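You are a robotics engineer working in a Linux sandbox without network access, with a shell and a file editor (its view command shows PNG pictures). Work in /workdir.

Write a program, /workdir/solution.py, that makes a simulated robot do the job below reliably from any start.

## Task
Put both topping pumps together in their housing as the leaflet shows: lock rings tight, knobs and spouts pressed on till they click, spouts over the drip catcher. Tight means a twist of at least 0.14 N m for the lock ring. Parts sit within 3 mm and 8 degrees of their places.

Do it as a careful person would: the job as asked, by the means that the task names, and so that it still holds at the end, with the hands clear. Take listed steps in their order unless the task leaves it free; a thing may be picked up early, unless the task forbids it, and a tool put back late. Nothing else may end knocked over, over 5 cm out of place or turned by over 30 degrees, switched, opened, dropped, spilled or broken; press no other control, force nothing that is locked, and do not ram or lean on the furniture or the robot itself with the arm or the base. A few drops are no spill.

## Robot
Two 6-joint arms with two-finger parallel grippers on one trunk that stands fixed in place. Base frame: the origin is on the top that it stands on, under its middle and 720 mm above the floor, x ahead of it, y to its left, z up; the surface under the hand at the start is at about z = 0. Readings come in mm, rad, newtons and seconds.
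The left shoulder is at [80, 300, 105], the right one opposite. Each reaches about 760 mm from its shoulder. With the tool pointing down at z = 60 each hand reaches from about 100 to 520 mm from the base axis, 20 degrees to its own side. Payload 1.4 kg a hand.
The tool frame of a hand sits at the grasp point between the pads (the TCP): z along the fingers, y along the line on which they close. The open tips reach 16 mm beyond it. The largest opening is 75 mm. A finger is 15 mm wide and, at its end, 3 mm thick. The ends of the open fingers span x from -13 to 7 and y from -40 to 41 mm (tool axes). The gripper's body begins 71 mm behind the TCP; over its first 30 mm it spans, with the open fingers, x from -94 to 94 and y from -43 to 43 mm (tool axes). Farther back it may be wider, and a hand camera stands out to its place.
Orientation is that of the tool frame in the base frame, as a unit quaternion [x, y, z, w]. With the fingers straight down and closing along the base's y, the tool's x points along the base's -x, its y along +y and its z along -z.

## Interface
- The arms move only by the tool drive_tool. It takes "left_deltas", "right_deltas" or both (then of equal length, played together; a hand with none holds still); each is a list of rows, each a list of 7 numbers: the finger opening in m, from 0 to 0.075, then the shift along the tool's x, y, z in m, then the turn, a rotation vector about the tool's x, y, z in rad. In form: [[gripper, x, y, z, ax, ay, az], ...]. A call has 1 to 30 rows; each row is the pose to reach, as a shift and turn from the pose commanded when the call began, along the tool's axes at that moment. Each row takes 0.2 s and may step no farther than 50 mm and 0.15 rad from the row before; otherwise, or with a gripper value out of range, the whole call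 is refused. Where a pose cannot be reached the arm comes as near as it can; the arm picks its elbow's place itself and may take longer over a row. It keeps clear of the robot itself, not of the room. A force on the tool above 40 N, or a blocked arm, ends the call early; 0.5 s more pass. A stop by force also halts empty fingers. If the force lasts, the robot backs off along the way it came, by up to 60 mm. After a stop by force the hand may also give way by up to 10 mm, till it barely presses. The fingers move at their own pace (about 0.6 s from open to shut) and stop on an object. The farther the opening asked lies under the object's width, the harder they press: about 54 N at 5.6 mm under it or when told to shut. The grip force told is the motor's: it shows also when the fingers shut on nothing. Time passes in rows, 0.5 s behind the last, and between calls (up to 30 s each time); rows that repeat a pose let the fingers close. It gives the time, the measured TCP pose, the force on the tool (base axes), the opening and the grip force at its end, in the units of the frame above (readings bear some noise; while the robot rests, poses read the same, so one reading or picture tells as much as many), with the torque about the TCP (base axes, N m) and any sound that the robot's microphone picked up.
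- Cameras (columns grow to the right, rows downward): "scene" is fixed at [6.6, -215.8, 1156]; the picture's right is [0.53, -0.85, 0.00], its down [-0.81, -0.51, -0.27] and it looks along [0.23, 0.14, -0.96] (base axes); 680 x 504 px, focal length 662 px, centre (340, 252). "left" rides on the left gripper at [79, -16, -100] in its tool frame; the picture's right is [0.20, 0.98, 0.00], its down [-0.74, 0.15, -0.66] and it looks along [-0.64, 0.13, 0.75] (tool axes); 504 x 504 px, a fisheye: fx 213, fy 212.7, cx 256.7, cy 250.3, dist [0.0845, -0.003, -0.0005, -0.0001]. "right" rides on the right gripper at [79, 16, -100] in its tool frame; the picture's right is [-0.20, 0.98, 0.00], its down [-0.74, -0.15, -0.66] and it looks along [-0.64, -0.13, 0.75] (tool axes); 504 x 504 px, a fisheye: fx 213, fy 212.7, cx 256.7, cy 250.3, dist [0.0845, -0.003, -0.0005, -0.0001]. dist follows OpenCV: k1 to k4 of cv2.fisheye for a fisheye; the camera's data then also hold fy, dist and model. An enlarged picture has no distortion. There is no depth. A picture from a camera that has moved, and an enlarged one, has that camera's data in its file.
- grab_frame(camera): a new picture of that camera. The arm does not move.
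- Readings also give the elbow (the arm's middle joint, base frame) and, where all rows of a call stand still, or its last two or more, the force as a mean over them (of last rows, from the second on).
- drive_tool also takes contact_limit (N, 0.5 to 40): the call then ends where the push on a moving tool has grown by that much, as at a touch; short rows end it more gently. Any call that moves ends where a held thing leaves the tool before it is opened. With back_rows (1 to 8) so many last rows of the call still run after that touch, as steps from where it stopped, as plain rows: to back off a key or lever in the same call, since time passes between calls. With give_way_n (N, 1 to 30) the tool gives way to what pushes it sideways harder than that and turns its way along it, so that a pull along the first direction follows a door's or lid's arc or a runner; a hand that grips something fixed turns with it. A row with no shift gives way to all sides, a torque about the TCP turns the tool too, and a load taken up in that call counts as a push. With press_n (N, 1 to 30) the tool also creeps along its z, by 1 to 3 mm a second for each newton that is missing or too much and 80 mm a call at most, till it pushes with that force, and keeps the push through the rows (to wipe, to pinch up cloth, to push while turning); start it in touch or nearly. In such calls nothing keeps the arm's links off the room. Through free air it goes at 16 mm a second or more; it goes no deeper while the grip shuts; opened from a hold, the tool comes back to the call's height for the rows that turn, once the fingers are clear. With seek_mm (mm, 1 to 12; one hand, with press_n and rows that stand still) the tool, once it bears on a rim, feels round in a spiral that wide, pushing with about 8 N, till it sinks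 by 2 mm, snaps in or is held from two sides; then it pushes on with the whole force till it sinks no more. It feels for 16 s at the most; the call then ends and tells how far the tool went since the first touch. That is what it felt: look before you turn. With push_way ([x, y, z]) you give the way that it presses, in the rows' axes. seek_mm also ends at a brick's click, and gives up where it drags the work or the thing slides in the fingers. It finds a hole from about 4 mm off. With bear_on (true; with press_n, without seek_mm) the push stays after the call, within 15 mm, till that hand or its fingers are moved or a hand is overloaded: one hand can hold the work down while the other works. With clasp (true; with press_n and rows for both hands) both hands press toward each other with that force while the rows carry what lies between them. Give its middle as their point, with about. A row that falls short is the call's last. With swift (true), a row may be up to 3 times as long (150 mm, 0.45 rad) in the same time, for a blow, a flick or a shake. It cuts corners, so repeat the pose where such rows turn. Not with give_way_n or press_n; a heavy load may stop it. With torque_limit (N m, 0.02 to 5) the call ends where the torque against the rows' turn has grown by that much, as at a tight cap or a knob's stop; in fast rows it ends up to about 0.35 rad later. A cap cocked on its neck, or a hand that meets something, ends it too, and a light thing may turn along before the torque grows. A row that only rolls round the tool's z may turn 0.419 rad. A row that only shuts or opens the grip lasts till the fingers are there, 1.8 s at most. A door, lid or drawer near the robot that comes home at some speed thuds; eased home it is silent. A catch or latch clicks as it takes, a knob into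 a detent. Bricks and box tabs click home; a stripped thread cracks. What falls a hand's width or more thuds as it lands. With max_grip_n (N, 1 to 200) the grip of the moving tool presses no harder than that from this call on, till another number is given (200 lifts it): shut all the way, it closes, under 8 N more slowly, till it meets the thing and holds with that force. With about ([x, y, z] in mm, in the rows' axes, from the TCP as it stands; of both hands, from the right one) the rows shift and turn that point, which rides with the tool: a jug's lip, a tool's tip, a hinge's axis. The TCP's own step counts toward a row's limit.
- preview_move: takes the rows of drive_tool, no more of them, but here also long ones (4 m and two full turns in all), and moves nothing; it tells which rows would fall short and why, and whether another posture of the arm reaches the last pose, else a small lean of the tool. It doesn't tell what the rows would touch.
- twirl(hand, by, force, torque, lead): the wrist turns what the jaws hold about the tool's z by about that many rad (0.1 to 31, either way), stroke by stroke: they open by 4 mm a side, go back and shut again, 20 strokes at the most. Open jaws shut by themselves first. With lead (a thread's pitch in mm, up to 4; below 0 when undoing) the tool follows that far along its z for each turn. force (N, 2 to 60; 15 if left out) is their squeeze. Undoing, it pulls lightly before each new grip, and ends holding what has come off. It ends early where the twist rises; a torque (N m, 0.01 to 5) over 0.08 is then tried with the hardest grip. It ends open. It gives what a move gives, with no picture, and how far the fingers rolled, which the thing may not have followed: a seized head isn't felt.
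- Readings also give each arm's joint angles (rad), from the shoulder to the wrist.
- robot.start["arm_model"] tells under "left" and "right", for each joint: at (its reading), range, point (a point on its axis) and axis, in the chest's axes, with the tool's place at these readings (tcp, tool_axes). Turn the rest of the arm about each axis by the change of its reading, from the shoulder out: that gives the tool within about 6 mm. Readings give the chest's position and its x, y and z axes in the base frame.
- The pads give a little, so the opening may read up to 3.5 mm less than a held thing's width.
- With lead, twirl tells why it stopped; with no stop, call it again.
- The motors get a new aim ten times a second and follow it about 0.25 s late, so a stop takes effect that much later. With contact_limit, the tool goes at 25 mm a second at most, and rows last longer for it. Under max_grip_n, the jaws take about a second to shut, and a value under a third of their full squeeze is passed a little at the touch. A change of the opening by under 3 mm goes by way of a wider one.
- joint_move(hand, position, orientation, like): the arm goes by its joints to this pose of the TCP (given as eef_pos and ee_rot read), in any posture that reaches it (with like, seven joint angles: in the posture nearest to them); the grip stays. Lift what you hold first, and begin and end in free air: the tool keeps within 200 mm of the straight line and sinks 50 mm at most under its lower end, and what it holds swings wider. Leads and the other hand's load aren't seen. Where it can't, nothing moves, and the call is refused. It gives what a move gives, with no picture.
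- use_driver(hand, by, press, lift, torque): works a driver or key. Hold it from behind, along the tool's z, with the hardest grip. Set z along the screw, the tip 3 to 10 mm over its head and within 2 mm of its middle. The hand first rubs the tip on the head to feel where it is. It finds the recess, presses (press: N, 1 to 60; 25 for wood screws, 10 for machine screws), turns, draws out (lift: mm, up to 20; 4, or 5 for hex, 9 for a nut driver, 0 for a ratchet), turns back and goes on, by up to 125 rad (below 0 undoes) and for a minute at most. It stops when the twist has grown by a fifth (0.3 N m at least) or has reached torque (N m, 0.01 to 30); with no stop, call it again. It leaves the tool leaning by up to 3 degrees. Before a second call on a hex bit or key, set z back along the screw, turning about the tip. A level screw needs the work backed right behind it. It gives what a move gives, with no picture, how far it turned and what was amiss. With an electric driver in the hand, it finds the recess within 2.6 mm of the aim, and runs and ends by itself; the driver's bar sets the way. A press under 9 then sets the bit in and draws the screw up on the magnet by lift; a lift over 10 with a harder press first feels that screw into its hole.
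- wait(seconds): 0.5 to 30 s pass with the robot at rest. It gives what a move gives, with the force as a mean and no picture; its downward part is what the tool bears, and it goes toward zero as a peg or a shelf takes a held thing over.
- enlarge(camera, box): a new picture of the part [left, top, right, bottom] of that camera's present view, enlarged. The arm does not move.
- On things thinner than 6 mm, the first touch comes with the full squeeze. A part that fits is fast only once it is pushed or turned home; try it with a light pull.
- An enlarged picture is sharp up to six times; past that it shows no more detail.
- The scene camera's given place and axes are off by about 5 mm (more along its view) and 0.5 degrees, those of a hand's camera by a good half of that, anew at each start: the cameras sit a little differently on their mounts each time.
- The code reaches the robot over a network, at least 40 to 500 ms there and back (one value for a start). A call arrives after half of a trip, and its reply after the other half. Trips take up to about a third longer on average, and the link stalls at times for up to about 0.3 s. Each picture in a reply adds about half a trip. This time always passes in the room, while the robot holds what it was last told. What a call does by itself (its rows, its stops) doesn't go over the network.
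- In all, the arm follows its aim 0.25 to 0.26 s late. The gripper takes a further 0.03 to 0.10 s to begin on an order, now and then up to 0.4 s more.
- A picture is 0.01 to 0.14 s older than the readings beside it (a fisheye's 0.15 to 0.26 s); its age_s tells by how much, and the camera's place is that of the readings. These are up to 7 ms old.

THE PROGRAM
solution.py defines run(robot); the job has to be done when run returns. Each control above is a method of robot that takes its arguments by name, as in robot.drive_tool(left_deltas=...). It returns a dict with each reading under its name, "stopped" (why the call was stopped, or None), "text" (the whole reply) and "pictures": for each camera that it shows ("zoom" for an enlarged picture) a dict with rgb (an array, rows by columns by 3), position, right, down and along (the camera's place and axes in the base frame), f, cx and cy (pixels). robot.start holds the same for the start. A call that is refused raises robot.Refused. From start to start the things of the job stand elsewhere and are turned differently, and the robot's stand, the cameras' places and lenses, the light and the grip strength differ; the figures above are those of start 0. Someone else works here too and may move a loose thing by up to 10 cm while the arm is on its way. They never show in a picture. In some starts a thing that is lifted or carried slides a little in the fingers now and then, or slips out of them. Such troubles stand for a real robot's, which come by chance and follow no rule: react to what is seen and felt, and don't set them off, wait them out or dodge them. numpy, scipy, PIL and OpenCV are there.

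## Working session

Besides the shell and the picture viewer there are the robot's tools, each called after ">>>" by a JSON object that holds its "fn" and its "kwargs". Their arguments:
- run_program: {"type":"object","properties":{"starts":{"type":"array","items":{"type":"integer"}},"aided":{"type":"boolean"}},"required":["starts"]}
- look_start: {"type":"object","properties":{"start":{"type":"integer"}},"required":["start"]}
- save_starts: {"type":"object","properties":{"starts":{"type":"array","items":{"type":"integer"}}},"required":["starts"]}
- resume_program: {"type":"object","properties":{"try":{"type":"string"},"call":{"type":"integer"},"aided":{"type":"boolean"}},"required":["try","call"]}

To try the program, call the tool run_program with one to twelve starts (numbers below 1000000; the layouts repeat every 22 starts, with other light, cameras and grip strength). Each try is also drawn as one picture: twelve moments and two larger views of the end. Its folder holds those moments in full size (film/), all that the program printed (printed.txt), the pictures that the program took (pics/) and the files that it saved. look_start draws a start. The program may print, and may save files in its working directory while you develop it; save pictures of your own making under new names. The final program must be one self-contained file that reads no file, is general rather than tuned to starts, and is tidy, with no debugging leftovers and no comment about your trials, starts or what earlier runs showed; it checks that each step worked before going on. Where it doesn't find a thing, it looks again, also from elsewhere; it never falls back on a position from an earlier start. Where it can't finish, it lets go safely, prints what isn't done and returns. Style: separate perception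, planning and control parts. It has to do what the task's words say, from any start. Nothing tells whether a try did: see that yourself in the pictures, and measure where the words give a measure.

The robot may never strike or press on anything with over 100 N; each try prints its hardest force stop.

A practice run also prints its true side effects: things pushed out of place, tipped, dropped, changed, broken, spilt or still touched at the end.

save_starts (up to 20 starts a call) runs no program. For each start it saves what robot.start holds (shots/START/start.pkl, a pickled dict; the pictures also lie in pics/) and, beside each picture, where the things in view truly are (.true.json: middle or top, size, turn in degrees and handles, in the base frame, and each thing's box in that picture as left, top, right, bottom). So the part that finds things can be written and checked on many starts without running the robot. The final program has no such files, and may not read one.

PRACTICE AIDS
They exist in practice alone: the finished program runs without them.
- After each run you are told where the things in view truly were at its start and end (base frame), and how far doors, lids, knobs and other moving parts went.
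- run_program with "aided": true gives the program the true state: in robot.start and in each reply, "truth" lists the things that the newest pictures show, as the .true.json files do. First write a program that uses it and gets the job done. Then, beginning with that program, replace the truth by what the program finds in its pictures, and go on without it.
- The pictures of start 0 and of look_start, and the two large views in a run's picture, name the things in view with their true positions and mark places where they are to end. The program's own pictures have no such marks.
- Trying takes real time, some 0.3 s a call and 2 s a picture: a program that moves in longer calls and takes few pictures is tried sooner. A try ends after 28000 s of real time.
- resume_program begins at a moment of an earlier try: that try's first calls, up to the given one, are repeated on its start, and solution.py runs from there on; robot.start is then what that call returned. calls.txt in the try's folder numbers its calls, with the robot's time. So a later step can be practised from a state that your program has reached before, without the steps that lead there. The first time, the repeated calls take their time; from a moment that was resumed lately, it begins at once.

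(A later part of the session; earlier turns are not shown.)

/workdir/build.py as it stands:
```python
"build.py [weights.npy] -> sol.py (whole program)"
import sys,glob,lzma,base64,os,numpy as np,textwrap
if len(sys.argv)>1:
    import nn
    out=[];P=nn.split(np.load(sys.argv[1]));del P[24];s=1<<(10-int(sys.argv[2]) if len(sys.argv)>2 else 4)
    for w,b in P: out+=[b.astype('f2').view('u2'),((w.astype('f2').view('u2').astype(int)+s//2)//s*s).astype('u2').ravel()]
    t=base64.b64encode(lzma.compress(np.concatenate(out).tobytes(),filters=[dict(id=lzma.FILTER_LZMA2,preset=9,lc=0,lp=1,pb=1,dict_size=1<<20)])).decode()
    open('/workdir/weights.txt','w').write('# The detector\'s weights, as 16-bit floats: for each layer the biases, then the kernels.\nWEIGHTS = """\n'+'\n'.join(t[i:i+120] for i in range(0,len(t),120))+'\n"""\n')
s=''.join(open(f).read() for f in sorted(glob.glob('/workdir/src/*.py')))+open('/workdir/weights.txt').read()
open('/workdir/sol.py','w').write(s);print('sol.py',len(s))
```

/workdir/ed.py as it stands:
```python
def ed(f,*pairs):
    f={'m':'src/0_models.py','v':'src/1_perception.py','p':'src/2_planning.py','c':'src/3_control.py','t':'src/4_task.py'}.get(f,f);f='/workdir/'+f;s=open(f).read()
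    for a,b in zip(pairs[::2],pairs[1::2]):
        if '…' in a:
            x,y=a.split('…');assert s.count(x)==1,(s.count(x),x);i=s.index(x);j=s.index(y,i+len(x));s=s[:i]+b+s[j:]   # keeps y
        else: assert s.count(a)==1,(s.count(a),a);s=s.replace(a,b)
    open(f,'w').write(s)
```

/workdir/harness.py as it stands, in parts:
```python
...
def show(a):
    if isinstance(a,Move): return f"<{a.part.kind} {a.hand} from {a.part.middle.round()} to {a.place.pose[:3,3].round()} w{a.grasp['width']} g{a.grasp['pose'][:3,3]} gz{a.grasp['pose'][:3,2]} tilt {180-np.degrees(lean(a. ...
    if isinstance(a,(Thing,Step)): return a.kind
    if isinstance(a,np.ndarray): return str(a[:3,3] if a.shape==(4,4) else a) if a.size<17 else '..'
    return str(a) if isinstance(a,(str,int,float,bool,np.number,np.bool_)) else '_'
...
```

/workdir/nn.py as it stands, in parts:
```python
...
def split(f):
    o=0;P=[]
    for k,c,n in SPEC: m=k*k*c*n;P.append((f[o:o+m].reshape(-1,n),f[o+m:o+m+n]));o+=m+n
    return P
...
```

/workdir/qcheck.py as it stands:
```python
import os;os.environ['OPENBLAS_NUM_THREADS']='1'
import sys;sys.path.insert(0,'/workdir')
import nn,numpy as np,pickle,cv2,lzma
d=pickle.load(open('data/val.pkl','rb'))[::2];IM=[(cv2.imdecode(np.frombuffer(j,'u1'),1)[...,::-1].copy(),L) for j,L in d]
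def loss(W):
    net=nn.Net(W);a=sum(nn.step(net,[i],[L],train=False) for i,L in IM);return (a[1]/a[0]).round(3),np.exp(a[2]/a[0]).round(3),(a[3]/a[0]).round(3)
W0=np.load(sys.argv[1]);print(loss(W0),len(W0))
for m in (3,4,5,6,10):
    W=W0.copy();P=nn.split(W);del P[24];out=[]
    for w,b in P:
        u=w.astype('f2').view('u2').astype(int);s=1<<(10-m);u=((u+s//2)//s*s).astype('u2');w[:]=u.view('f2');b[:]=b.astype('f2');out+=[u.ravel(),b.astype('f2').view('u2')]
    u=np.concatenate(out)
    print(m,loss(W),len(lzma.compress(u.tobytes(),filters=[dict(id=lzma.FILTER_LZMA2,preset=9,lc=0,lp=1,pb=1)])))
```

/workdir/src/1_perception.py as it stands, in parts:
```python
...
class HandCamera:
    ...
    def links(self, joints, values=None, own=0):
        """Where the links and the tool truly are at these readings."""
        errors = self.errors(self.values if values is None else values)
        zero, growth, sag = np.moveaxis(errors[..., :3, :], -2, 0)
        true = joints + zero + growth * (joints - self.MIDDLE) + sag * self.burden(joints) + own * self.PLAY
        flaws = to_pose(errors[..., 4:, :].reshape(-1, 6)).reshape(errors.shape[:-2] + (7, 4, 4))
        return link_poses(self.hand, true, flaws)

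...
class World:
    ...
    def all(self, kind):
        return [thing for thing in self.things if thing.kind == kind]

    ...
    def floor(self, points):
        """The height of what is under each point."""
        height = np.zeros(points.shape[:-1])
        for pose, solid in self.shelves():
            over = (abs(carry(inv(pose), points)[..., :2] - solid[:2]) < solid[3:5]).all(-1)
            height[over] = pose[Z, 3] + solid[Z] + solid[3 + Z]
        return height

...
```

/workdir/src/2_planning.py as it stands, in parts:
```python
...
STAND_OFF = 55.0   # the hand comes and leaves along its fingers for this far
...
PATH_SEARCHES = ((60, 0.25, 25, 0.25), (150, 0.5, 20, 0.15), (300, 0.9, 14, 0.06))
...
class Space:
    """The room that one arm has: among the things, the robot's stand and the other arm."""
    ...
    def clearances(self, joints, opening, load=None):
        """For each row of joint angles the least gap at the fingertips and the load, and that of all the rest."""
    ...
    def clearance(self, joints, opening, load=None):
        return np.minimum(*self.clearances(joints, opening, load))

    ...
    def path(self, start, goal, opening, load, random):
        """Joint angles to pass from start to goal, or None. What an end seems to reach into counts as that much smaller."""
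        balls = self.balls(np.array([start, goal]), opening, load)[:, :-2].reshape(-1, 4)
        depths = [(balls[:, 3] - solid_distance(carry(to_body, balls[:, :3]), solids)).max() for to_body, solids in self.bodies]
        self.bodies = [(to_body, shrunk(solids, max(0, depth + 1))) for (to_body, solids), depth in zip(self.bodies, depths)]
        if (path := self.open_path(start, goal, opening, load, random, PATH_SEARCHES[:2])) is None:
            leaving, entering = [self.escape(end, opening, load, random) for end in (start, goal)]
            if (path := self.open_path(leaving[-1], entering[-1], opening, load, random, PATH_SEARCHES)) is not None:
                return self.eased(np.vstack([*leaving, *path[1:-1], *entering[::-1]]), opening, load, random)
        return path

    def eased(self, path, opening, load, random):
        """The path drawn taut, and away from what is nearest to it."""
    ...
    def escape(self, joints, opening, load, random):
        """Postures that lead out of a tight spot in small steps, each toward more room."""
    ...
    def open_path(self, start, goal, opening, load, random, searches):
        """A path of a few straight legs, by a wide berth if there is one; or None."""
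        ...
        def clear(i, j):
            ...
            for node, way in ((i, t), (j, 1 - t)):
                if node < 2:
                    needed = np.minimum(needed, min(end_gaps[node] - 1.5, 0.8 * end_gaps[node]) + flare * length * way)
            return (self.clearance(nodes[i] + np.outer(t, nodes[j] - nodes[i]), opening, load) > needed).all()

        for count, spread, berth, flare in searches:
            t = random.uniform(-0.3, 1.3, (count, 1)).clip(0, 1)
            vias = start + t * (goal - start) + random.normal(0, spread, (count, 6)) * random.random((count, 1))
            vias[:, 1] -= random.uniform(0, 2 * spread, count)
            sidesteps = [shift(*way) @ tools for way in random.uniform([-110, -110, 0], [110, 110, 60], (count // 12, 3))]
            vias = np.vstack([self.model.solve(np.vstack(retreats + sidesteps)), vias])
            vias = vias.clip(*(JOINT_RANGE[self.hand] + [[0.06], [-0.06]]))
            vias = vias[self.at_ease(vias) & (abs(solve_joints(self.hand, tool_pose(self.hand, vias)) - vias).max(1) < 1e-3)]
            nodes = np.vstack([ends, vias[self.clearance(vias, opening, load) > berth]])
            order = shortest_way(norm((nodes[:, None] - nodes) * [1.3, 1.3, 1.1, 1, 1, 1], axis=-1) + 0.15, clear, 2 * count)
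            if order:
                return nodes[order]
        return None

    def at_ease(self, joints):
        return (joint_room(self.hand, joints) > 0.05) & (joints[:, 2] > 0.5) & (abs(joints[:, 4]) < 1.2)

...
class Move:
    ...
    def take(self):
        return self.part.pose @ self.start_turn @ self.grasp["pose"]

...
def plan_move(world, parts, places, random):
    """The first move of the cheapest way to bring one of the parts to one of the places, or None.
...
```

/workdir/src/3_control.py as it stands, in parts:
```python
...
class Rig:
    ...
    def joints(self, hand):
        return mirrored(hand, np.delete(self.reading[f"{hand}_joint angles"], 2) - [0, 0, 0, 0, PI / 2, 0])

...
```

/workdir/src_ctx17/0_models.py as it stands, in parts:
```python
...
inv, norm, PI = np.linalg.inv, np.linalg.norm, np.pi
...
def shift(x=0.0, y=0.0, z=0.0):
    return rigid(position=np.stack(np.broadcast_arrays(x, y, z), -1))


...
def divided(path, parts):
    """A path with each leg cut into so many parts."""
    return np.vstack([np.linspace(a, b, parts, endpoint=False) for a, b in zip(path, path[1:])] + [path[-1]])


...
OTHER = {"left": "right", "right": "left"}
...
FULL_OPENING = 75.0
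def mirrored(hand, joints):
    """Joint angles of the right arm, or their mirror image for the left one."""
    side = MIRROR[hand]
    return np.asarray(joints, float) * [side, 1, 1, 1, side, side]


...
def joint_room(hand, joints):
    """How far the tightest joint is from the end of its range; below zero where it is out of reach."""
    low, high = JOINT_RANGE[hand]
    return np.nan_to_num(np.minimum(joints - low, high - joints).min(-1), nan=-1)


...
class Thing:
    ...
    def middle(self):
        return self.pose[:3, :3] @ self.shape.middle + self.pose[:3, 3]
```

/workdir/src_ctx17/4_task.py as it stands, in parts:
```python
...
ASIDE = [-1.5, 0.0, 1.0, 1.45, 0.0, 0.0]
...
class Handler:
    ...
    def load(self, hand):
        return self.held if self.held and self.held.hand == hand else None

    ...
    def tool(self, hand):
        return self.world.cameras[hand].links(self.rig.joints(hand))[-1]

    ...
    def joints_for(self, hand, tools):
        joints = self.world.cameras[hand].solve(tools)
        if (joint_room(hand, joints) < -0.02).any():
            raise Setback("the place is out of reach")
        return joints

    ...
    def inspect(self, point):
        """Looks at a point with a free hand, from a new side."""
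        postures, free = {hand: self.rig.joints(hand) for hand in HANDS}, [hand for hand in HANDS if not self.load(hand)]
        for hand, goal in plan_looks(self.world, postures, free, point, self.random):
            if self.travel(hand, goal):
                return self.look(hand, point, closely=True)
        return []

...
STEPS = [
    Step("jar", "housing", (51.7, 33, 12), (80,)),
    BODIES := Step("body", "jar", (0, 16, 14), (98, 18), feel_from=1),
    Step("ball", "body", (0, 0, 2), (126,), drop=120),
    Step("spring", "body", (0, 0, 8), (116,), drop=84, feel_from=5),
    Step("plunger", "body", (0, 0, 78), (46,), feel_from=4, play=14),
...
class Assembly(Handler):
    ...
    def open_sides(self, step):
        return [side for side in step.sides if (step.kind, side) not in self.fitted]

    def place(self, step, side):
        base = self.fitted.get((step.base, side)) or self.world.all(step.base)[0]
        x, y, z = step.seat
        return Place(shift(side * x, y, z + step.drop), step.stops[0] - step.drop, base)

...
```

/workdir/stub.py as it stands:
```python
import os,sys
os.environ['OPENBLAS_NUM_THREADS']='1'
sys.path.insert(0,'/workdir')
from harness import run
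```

```bash
cd /workdir && cat > e.py <<'EOF'
from ed import ed
ed('p','''        good = self.at_ease(joints)
        good[good] = self.clearance(joints[good], FULL_OPENING) > 28''','''        good = self.at_ease(joints) & (mirrored(self.hand, joints)[:, 0] < 1.4)   # not trapped behind the stand
        good[good] = self.clearance(joints[good], FULL_OPENING) > 28''')
EOF
python3 e.py; python3 build.py ema_j.npy; awk '$1>=141 && $1<175 || $1>=612 && $1<700' runs/036_start321/log.txt | grep "plan <\|SETB\|travel" | cut -c1-170;  grep "^ 130\|^ 60[03]" runs/036_start321/log.txt | grep "plan <"
cat > t_way2.py <<'EOF'
import sys,time,numpy as np,harness,sol
from sol import *
np.set_printoptions(suppress=True,precision=2,linewidth=200)
for ck in sys.argv[1:]:
    job=harness.load('runs/'+ck);w=job.world;p=job.held;p.failed_grasps=()
    step=next(filter(job.open_sides,STEPS))
    places={job.place(step,s):s for s in job.open_sides(step)}
    m=plan_move(w,[p],list(places),job.random);h=m.hand;op=p.width
    start=job.rig.joints(h)
    print(ck,harness.show(m))
    for up in (0,20):
      goal=job.joints_for(h,shift(z=m.place.rise+up)@m.give)
      sp=Space(w,h,[mirrored(OTHER[h],ASIDE)]);t=time.process_time()
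      print(' start',start,goal,job.tool(h)[:3,3],sp.clearances(np.array([start,goal]),op,p),'room',joint_room(h,np.array([start,goal])))
      for s in range(3):
        sp=Space(w,h,[mirrored(OTHER[h],ASIDE)]);t=time.process_time()
        path=sp.path(start,goal,op,p,np.random.default_rng(s))
        print(f'  {time.process_time()-t:.1f}s',None if path is None else (len(path),sp.clearance(divided(path,20),op,p)[1:].reshape(-1,20).min(1)))
      for e in(start,goal):
        c=sp.escape(e,op,p,job.random);print('  esc',sp.clearance(c,op,p),sp.model.links(c[-1])[-1][:3,3],c[-1])
EOF
python3 t_way2.py 036_start321/ck141.pkl 036_start321/ck612.pkl
```

```text
sol.py 832706
 141  280.8   travel right [0.5 0.2 1.4 1.3 0.  0.1]
 141  280.8   -> travel False
 141  280.8   SETBACK there is no clear way
 141  280.8  plan <ball right from [ 55. -92.   8.] to [ 360. -117.  147.] w14.6 g[-0.8  0.  19.8] gz[ 0.  0. -1.] tilt 0/22> 1.0s
 141  280.8   travel left [-0.4 -0.   1.4  1.   1.   1.8]
 142  292.6   travel right [0.5 0.2 1.4 1.3 0.  0.1]
 160  317.6  plan <ball right from [ 329. -206.   16.] to [369. -14. 148.] w16.0 g[-0.  0. 20.] gz[ 0.  0. -1.] tilt 12/22> 0.4s
 160  317.6   travel left [-0.4 -0.5  2.   0.9  0.7  1.8]
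 161  322.8    travel right [ 0.   0.2  1.8  1.3 -0.2  1.1]
 169  338.2   travel right [ 0.7  0.5  1.   1.4 -0.   0. ]
 612 1220.5   travel right [ 1.2  0.1  2.1  0.9  0.3 -1.9]
 612 1220.5   -> travel False
 612 1220.5   SETBACK there is no clear way
 612 1220.5  plan <catcher right from [ 229. -596.   10.] to [249. -55.   9.] w38.3 g[18.  -2.6 25.2] gz[-0.  -0.4 -0.9] tilt 20/21> 0.2s
 612 1220.5   travel left [-0.5  0.2  1.6  1.1  0.6  0.6]
 613 1232.8   travel right [ 1.2  0.1  2.1  0.9  0.3 -1.9]
 640 1281.3   travel right [ 1.2 -0.3  1.9  0.8  0.3 -1.9]
 645 1287.3   travel right [ 1.  -0.7  2.1  1.1 -0.  -1.9]
 650 1292.7  travel left [ 1.5  0.   1.   1.4 -0.  -0. ]
 651 1301.5  travel right [-1.5  0.   1.   1.4  0.   0. ]
 653 1309.8  travel left [ 1.5  0.   1.   1.4 -0.  -0. ]
 653 1309.8  travel right [-1.5  0.   1.   1.4  0.   0. ]
 130  244.2  plan <ball right from [ 55. -93.   8.] to [ 360. -117.  148.] w16.0 g[-0.  0. 20.] gz[ 0.  0. -1.] tilt 22/22> 1.4s
 600 1180.3  plan <catcher right from [ 154. -556.    9.] to [249. -55.   9.] w39.0 g[18.   1.9 22.8] gz[-0.  -0.2 -1. ] tilt 10/10> 0.4s
 603 1190.8  plan <catcher right from [ 229. -596.   10.] to [249. -55.   9.] w39.0 g[18.  -2.2 22.3] gz[-0.  -0.3 -0.9] tilt 20/20> 0.1s
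036_start321/ck141.pkl <ball right from [ 55. -92.   8.] to [ 360. -117.  147.] w14.6 g[-0.79  0.   19.75] gz[ 0.  0. -1.] tilt 0/22>
 start [ 2.06 -0.31  2.45  1.06  0.38 -1.61] [0.53 0.14 1.51 1.19 0.04 0.08] [ 54.8  -94.01  62.96] (array([40.  , 12.76]), array([22.66, 37.52])) room [0.45 0.35]
  3.3s (6, array([22.61, 17.79,  4.35, 40.  , 12.76]))
  2.7s (6, array([22.83, 16.43, 15.38, 26.76, 12.76]))
  3.8s None
  esc [22.66 38.72] [  43.16 -103.81   68.47] [ 2.16 -0.34  2.46  1.09  0.4  -1.5 ]
  esc [12.76 27.83] [ 349.1  -113.55  186.99] [0.56 0.12 1.48 1.22 0.06 0.11]
 start [ 2.06 -0.31  2.45  1.06  0.38 -1.61] [0.53 0.15 1.41 1.27 0.04 0.08] [ 54.8  -94.01  62.96] (array([40.  , 32.76]), array([22.66, 40.  ])) room [0.45 0.27]
  1.1s (4, array([22.78, 20.75, 21.49]))
  3.5s (5, array([22.84, 21.18, 34.69, 32.76]))
  3.8s (6, array([ 22.85,  22.91,  22.86, -29.87,  32.76]))
  esc [22.66 37.91] [  46.38 -106.35   72.06] [ 2.15 -0.34  2.44  1.13  0.4  -1.51]
  esc [32.76] [ 355.6  -118.84  192.1 ] [0.53 0.15 1.41 1.27 0.04 0.08]
036_start321/ck612.pkl <catcher right from [ 229. -596.   10.] to [249. -55.   9.] w38.3 g[18.   -2.61 25.23] gz[-0.   -0.35 -0.94] tilt 20/21>
 start [-0.76  0.24  1.91  0.99  0.35 -1.81] [ 1.2   0.13  2.12  0.87  0.34 -1.87] [ 242.54 -609.5    67.71] (array([40. ,  6.1]), array([40.  , 18.62])) room [0.24 0.19]
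  6.5s None
  6.0s (8, array([40.  , 30.42, 14.77, 31.75, 31.76, 30.21,  6.1 ]))
  6.5s None
  esc [40.] [ 242.54 -609.5    67.71] [-0.76  0.24  1.91  0.99  0.35 -1.81]
  esc [ 6.1  16.99 27.02] [231.23 -34.69  73.04] [ 1.27  0.1   2.04  1.03  0.33 -1.81]
 start [-0.76  0.24  1.91  0.99  0.35 -1.81] [ 1.2   0.1   2.07  0.95  0.34 -1.87] [ 242.54 -609.5    67.71] (array([40. ,  6.1]), array([40.  ,  7.59])) room [0.24 0.19]
  6.4s (6, array([20.6 , 26.15, 29.71, 28.23,  6.1 ]))
  6.3s None
  4.5s (6, array([ 3.26, 21.03, 31.77, 28.73,  6.1 ]))
  esc [40.] [ 242.54 -609.5    67.71] [-0.76  0.24  1.91  0.99  0.35 -1.81]
  esc [ 6.1  21.41 33.33] [223.44 -30.17  78.99] [ 1.32  0.1   2.03  1.03  0.37 -1.73]
```

```bash
cd /workdir && cat > e.py <<'EOF'
from ed import ed
ed('p','''            leaving, entering = [self.escape(end, opening, load, random) for end in (start, goal)]
''','''            leaving, entering = [self.eased(self.escape(end, opening, load, random), opening, load, random)
                                 for end in (start, goal)]
''','''                return self.eased(np.vstack([*leaving, *path[1:-1], *entering[::-1]]), opening, load, random)
''','''                return np.vstack([*leaving, *path[1:-1], *entering[::-1]])
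''','''"""The path drawn taut, and''','''"""A path of short legs drawn taut, and''')
EOF
python3 e.py; python3 build.py ema_j.npy
cat > t_way3.py <<'EOF'
import sys,time,re,inspect,textwrap,numpy as np,harness,sol
from sol import *
np.set_printoptions(suppress=True,precision=1,linewidth=200)
cases=[]
for ck in ['036_start321/ck141.pkl','036_start321/ck612.pkl','036_start314/ck656.pkl','036_start314/ck719.pkl']:
    job=harness.load('runs/'+ck);w=job.world;p=job.held
    step=next(filter(job.open_sides,STEPS));places={job.place(step,s):s for s in job.open_sides(step)}
    if p: p.failed_grasps=()
    m=plan_move(w,[p] if p else [q for q in w.all(step.kind) if not q.fitted],list(places),job.random);h=m.hand
    goal=job.joints_for(h,shift(z=m.place.rise)@m.give if p else m.take@shift(z=-STAND_OFF))
    cases.append((w,h,job.rig.joints(h),goal,p.width if p else 60,p))
src=textwrap.dedent(inspect.getsource(Space.open_path))
V={'base':[],
 'wide':[('random.uniform([-110, -110, 0], [110, 110, 60], (count // 12, 3))','random.uniform([-110, -110, 0], [110, 110, 60], (count // 12, 3))]\n        sidesteps += [shift(*way) @ tools for way in random.uniform([-200, -200, 0], [200, 200, 300], (count // 4, 3))')],
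 'arm':[('vias[:, 1] -= random.uniform(0, 2 * spread, count)','vias[:, 1] -= random.uniform(0, 2 * spread, count)\n        k=count//2;vias[:k,0]=(start+t*(goal-start))[:k,0];vias[:k,3:]=(start+t*(goal-start))[:k,3:]+random.normal(0,.2,(k,3));vias[:k,1:3]=random.uniform([-1.1,.9],[.2,2.5],(k,2))')],
}
for name in sys.argv[1:]:
    s=src
    for n in name.split('+'):
      for a,b in V[n]: assert a in s;s=s.replace(a,b)
    g=dict(vars(sol));exec(s,g);Space.open_path=g['open_path'];out=[]
    for w,h,start,goal,op,p in cases:
        t=time.process_time();R=[]
        for k in range(5):
            sp=Space(w,h,[mirrored(OTHER[h],ASIDE)]);path=sp.path(start,goal,op,p,np.random.default_rng(k))
            R.append('-' if path is None else '%.0f'%sp.clearance(divided(path,20),op,p).min())
        out.append(' '.join(R)+' %.1fs'%((time.process_time()-t)/5))
    print(name,out,flush=True)
EOF
python3 t_way3.py base wide > /tmp/a.txt 2>&1 & python3 t_way3.py arm wide+arm > /tmp/b.txt 2>&1; wait; cat /tmp/a.txt /tmp/b.txt
```

```text
sol.py 832751
base ['13 13 - 13 13 2.5s', '- - - - - 7.2s', '20 - - - - 4.0s', '- - - - - 4.3s']
wide ['- 13 13 - 13 3.2s', '- - - 6 - 6.8s', '- - - - - 3.7s', '- - - - - 4.0s']
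arm ['13 - 13 - - 3.5s', '- - - - 6 7.1s', '- - - - - 4.1s', '- - - - - 4.4s']
wide+arm ['- 13 13 13 13 3.6s', '- - - - - 6.9s', '- - - - - 3.5s', '- - - - - 3.9s']
```

```bash
cd /workdir && cat > e.py <<'EOF'
from ed import ed
ed('p','''        if (path := self.open_path(start, goal, opening, load, random, PATH_SEARCHES[:2])) is None:…    def eased(''',
'''        if (path := self.open_path(start, goal, opening, load, random)) is None:
            leaving, entering = [self.eased(self.escape(end, opening, load, random), opening, load, random)
                                 for end in (start, goal)]
            for search in (self.open_path, self.winding_path):
                if (path := search(leaving[-1], entering[-1], opening, load, random)) is not None:
                    return np.vstack([*leaving, *path[1:-1], *entering[::-1]])
        return path

''',
'''    def open_path(self, start, goal, opening, load, random, searches):''','''    def open_path(self, start, goal, opening, load, random):''',
'''in searches:''','''in PATH_SEARCHES:''',
''', (300, 0.9, 14, 0.06))''',''')''',
'''    def at_ease(self, joints):''','''    def winding_path(self, start, goal, opening, load, random):
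        """A path through a narrow passage, found by growing a tree from each end till they meet; or None."""
        def shoots(roots, aims, count):
            """Steps from each root toward its aim, as far as they are clear."""
            shares = (np.arange(count + 1) * 0.025 / (norm(aims - roots, axis=1)[:, None] + 1e-9)).clip(0, 1)
            lines = roots[:, None] + shares[..., None] * (aims - roots)[:, None]
            rows = lines[:, 1:].reshape(-1, 6)
            good = (joint_room(self.hand, rows) > room) & (rows[:, 2] > 0.45) & (abs(rows[:, 4]) < 1.3)
            good &= self.clearance(rows, opening, load) > berth
            return lines[np.arange(len(lines)), good.reshape(-1, count).cumprod(1).sum(1)]

        ends = np.array([start, goal])
        berth = min(15, self.clearance(ends, opening, load).min() - 3)
        room = min(0.05, joint_room(self.hand, ends).min() - 0.005)
        trees, fresh = ([[start]], [[goal]]), [[goal]]
        for side in (0, 1) * 50:
            aims = start + random.random((10, 1)) * (goal - start) + random.normal(0, [0.3, 0.8, 0.8, 0.6, 0.5, 0.6], (10, 6))
            aims = np.vstack([*(branch[-1] for branch in fresh), aims])
            tips = np.array([branch[-1] for branch in trees[side]])
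            nearest = norm(aims[:, None] - tips, axis=2).argmin(1)
            grown = [trees[side][i] + [tip] for i, tip in zip(nearest, shoots(tips[nearest], aims, 24))]
            if met := [ours + theirs[-2::-1] for ours, theirs in zip(grown, fresh) if norm(ours[-1] - theirs[-1]) < 1e-6]:
                path = [start]
                rest = divided(np.array(met[0][::1 - 2 * side]), 3)[1:]
                while len(rest):   # short cuts
                    reached = norm(shoots(path[-1] + 0 * rest[:9], rest[:9], 60) - rest[:9], axis=1) < 1e-6
                    cut = np.argmax(reached * np.arange(len(reached)))
                    path, rest = path + [rest[cut]], rest[cut + 1:]
                return np.array(path)
            grown = [branch for branch in grown if norm(branch[-1] - branch[-2]) > 0.05]
            trees[side].extend(grown)
            fresh = grown[-8:]
        return None

    def at_ease(self, joints):''')
EOF
python3 e.py; python3 build.py ema_j.npy; sed -i "s/R.append('-' if path is None else '%.0f'%sp.clearance(divided(path,20),op,p).min())/R.append('-' if path is None else '%.0f\/%.1f\/%.0f'%(sp.clearance(divided(path,20),op,p).min(),norm(np.diff(path,axis=0),axis=1).sum(),np.degrees(PI-lean(tool_pose(h,path)).min())))/" t_way3.py; python3 t_way3.py base
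```

```text
sol.py 834989
base ['13/3.4/41 13/3.4/36 13/3.3/47 13/3.3/48 13/3.5/41 1.9s', '6/4.1/67 6/3.9/45 6/4.8/99 6/3.3/66 6/3.6/39 8.4s', '17/4.7/115 17/3.5/92 23/3.4/63 20/4.0/69 18/5.1/105 2.0s', '15/4.9/63 16/3.7/64 15/4.8/104 17/3.8/72 16/3.7/54 2.0s']
```

```bash
cd /workdir && sleep 45; ps aux | grep train.py | head -2; tail -3 train5.log; cp ema.npy ema_k.npy; python3 qcheck.py ema_j.npy > /tmp/a.txt 2>&1 & python3 qcheck.py ema_k.npy > /tmp/b.txt 2>&1; wait; cat /tmp/a.txt /tmp/b.txt; grep -n "QUARTER_TURNS" src/*.py harness.py
```

```text
agent    18476  0.0  0.0   4324  2632 ?        S    07:19   0:00 grep train.py
25230s it 47432 heat 1.781 err 1.003 scale 0.119 aux 1.395 gn 247.3 w 364
25530s it 47857 heat 1.800 err 1.011 scale 0.119 aux 1.395 gn 247.4 w 364
25830s it 48168 heat 1.805 err 1.014 scale 0.119 aux 1.394 gn 247.2 w 364
(np.float64(2.048), np.float64(0.992), np.float64(0.134)) 420736
3 (np.float64(2.498), np.float64(1.104), np.float64(0.209)) 377244
4 (np.float64(2.182), np.float64(1.013), np.float64(0.139)) 424676
5 (np.float64(2.097), np.float64(0.996), np.float64(0.138)) 464544
6 (np.float64(2.054), np.float64(0.996), np.float64(0.134)) 515984
10 (np.float64(2.048), np.float64(0.992), np.float64(0.134)) 720640
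(np.float64(2.014), np.float64(0.981), np.float64(0.133)) 420736
3 (np.float64(2.417), np.float64(1.092), np.float64(0.155)) 377652
4 (np.float64(2.22), np.float64(1.029), np.float64(0.139)) 421852
5 (np.float64(2.048), np.float64(0.986), np.float64(0.135)) 464648
6 (np.float64(2.021), np.float64(0.983), np.float64(0.134)) 516156
10 (np.float64(2.015), np.float64(0.981), np.float64(0.133)) 720776
src/1_perception.py:12:    QUARTER_TURNS = (0, 1, 2, 3)   # each picture is read in these turns, and the results are averaged
src/1_perception.py:57:        passes = {k: [np.rot90(result, -k) for result in self.features(np.rot90(rgb, k))] for k in self.QUARTER_TURNS}
harness.py:134:    Detector.QUARTER_TURNS=CFG.get('turns',(0,1,2,3))
```

```bash
cd /workdir && sed -i 's/QUARTER_TURNS = (0, 1, 2, 3) /QUARTER_TURNS = (0, 1) /' src/1_perception.py && python3 build.py ema_k.npy && cat sol.py stub.py > solution.py && echo '{"patience":14,"turns":[0,1]}' > cfg.json && cp cfg.json cfg_full.json
python3 t_way2.py 036_start321/ck141.pkl | head -4; python3 - <<'EOF'
import harness,sol
from sol import *
job=harness.load('runs/036_start310/ck691.pkl');w=job.world
print([(p.kind,w.floor(p.middle[None]),bool(w.floor(p.middle[None])>BOARD_TOP)) for p in w.things if not p.fitted])
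EOF
```

```text
sol.py 835173
036_start321/ck141.pkl <ball right from [ 55. -92.   8.] to [ 360. -117.  147.] w14.6 g[-0.79  0.   19.75] gz[ 0.  0. -1.] tilt 0/22>
 start [ 2.06 -0.31  2.45  1.06  0.38 -1.61] [0.53 0.14 1.51 1.19 0.04 0.08] [ 54.8  -94.01  62.96] (array([40.  , 12.76]), array([22.66, 37.52])) room [0.45 0.35]
  2.0s (6, array([23.64, 17.74, 23.02, 30.3 , 12.76]))
  2.0s (6, array([23.52, 20.88, 17.15, 29.4 , 12.76]))
[('housing', array([0.]), False), ('left board', array([8.]), False), ('right board', array([8.]), False), ('leaflet', array([0.]), False), ('catcher', array([0.]), False), ('spout', array([9.]), True)]
```

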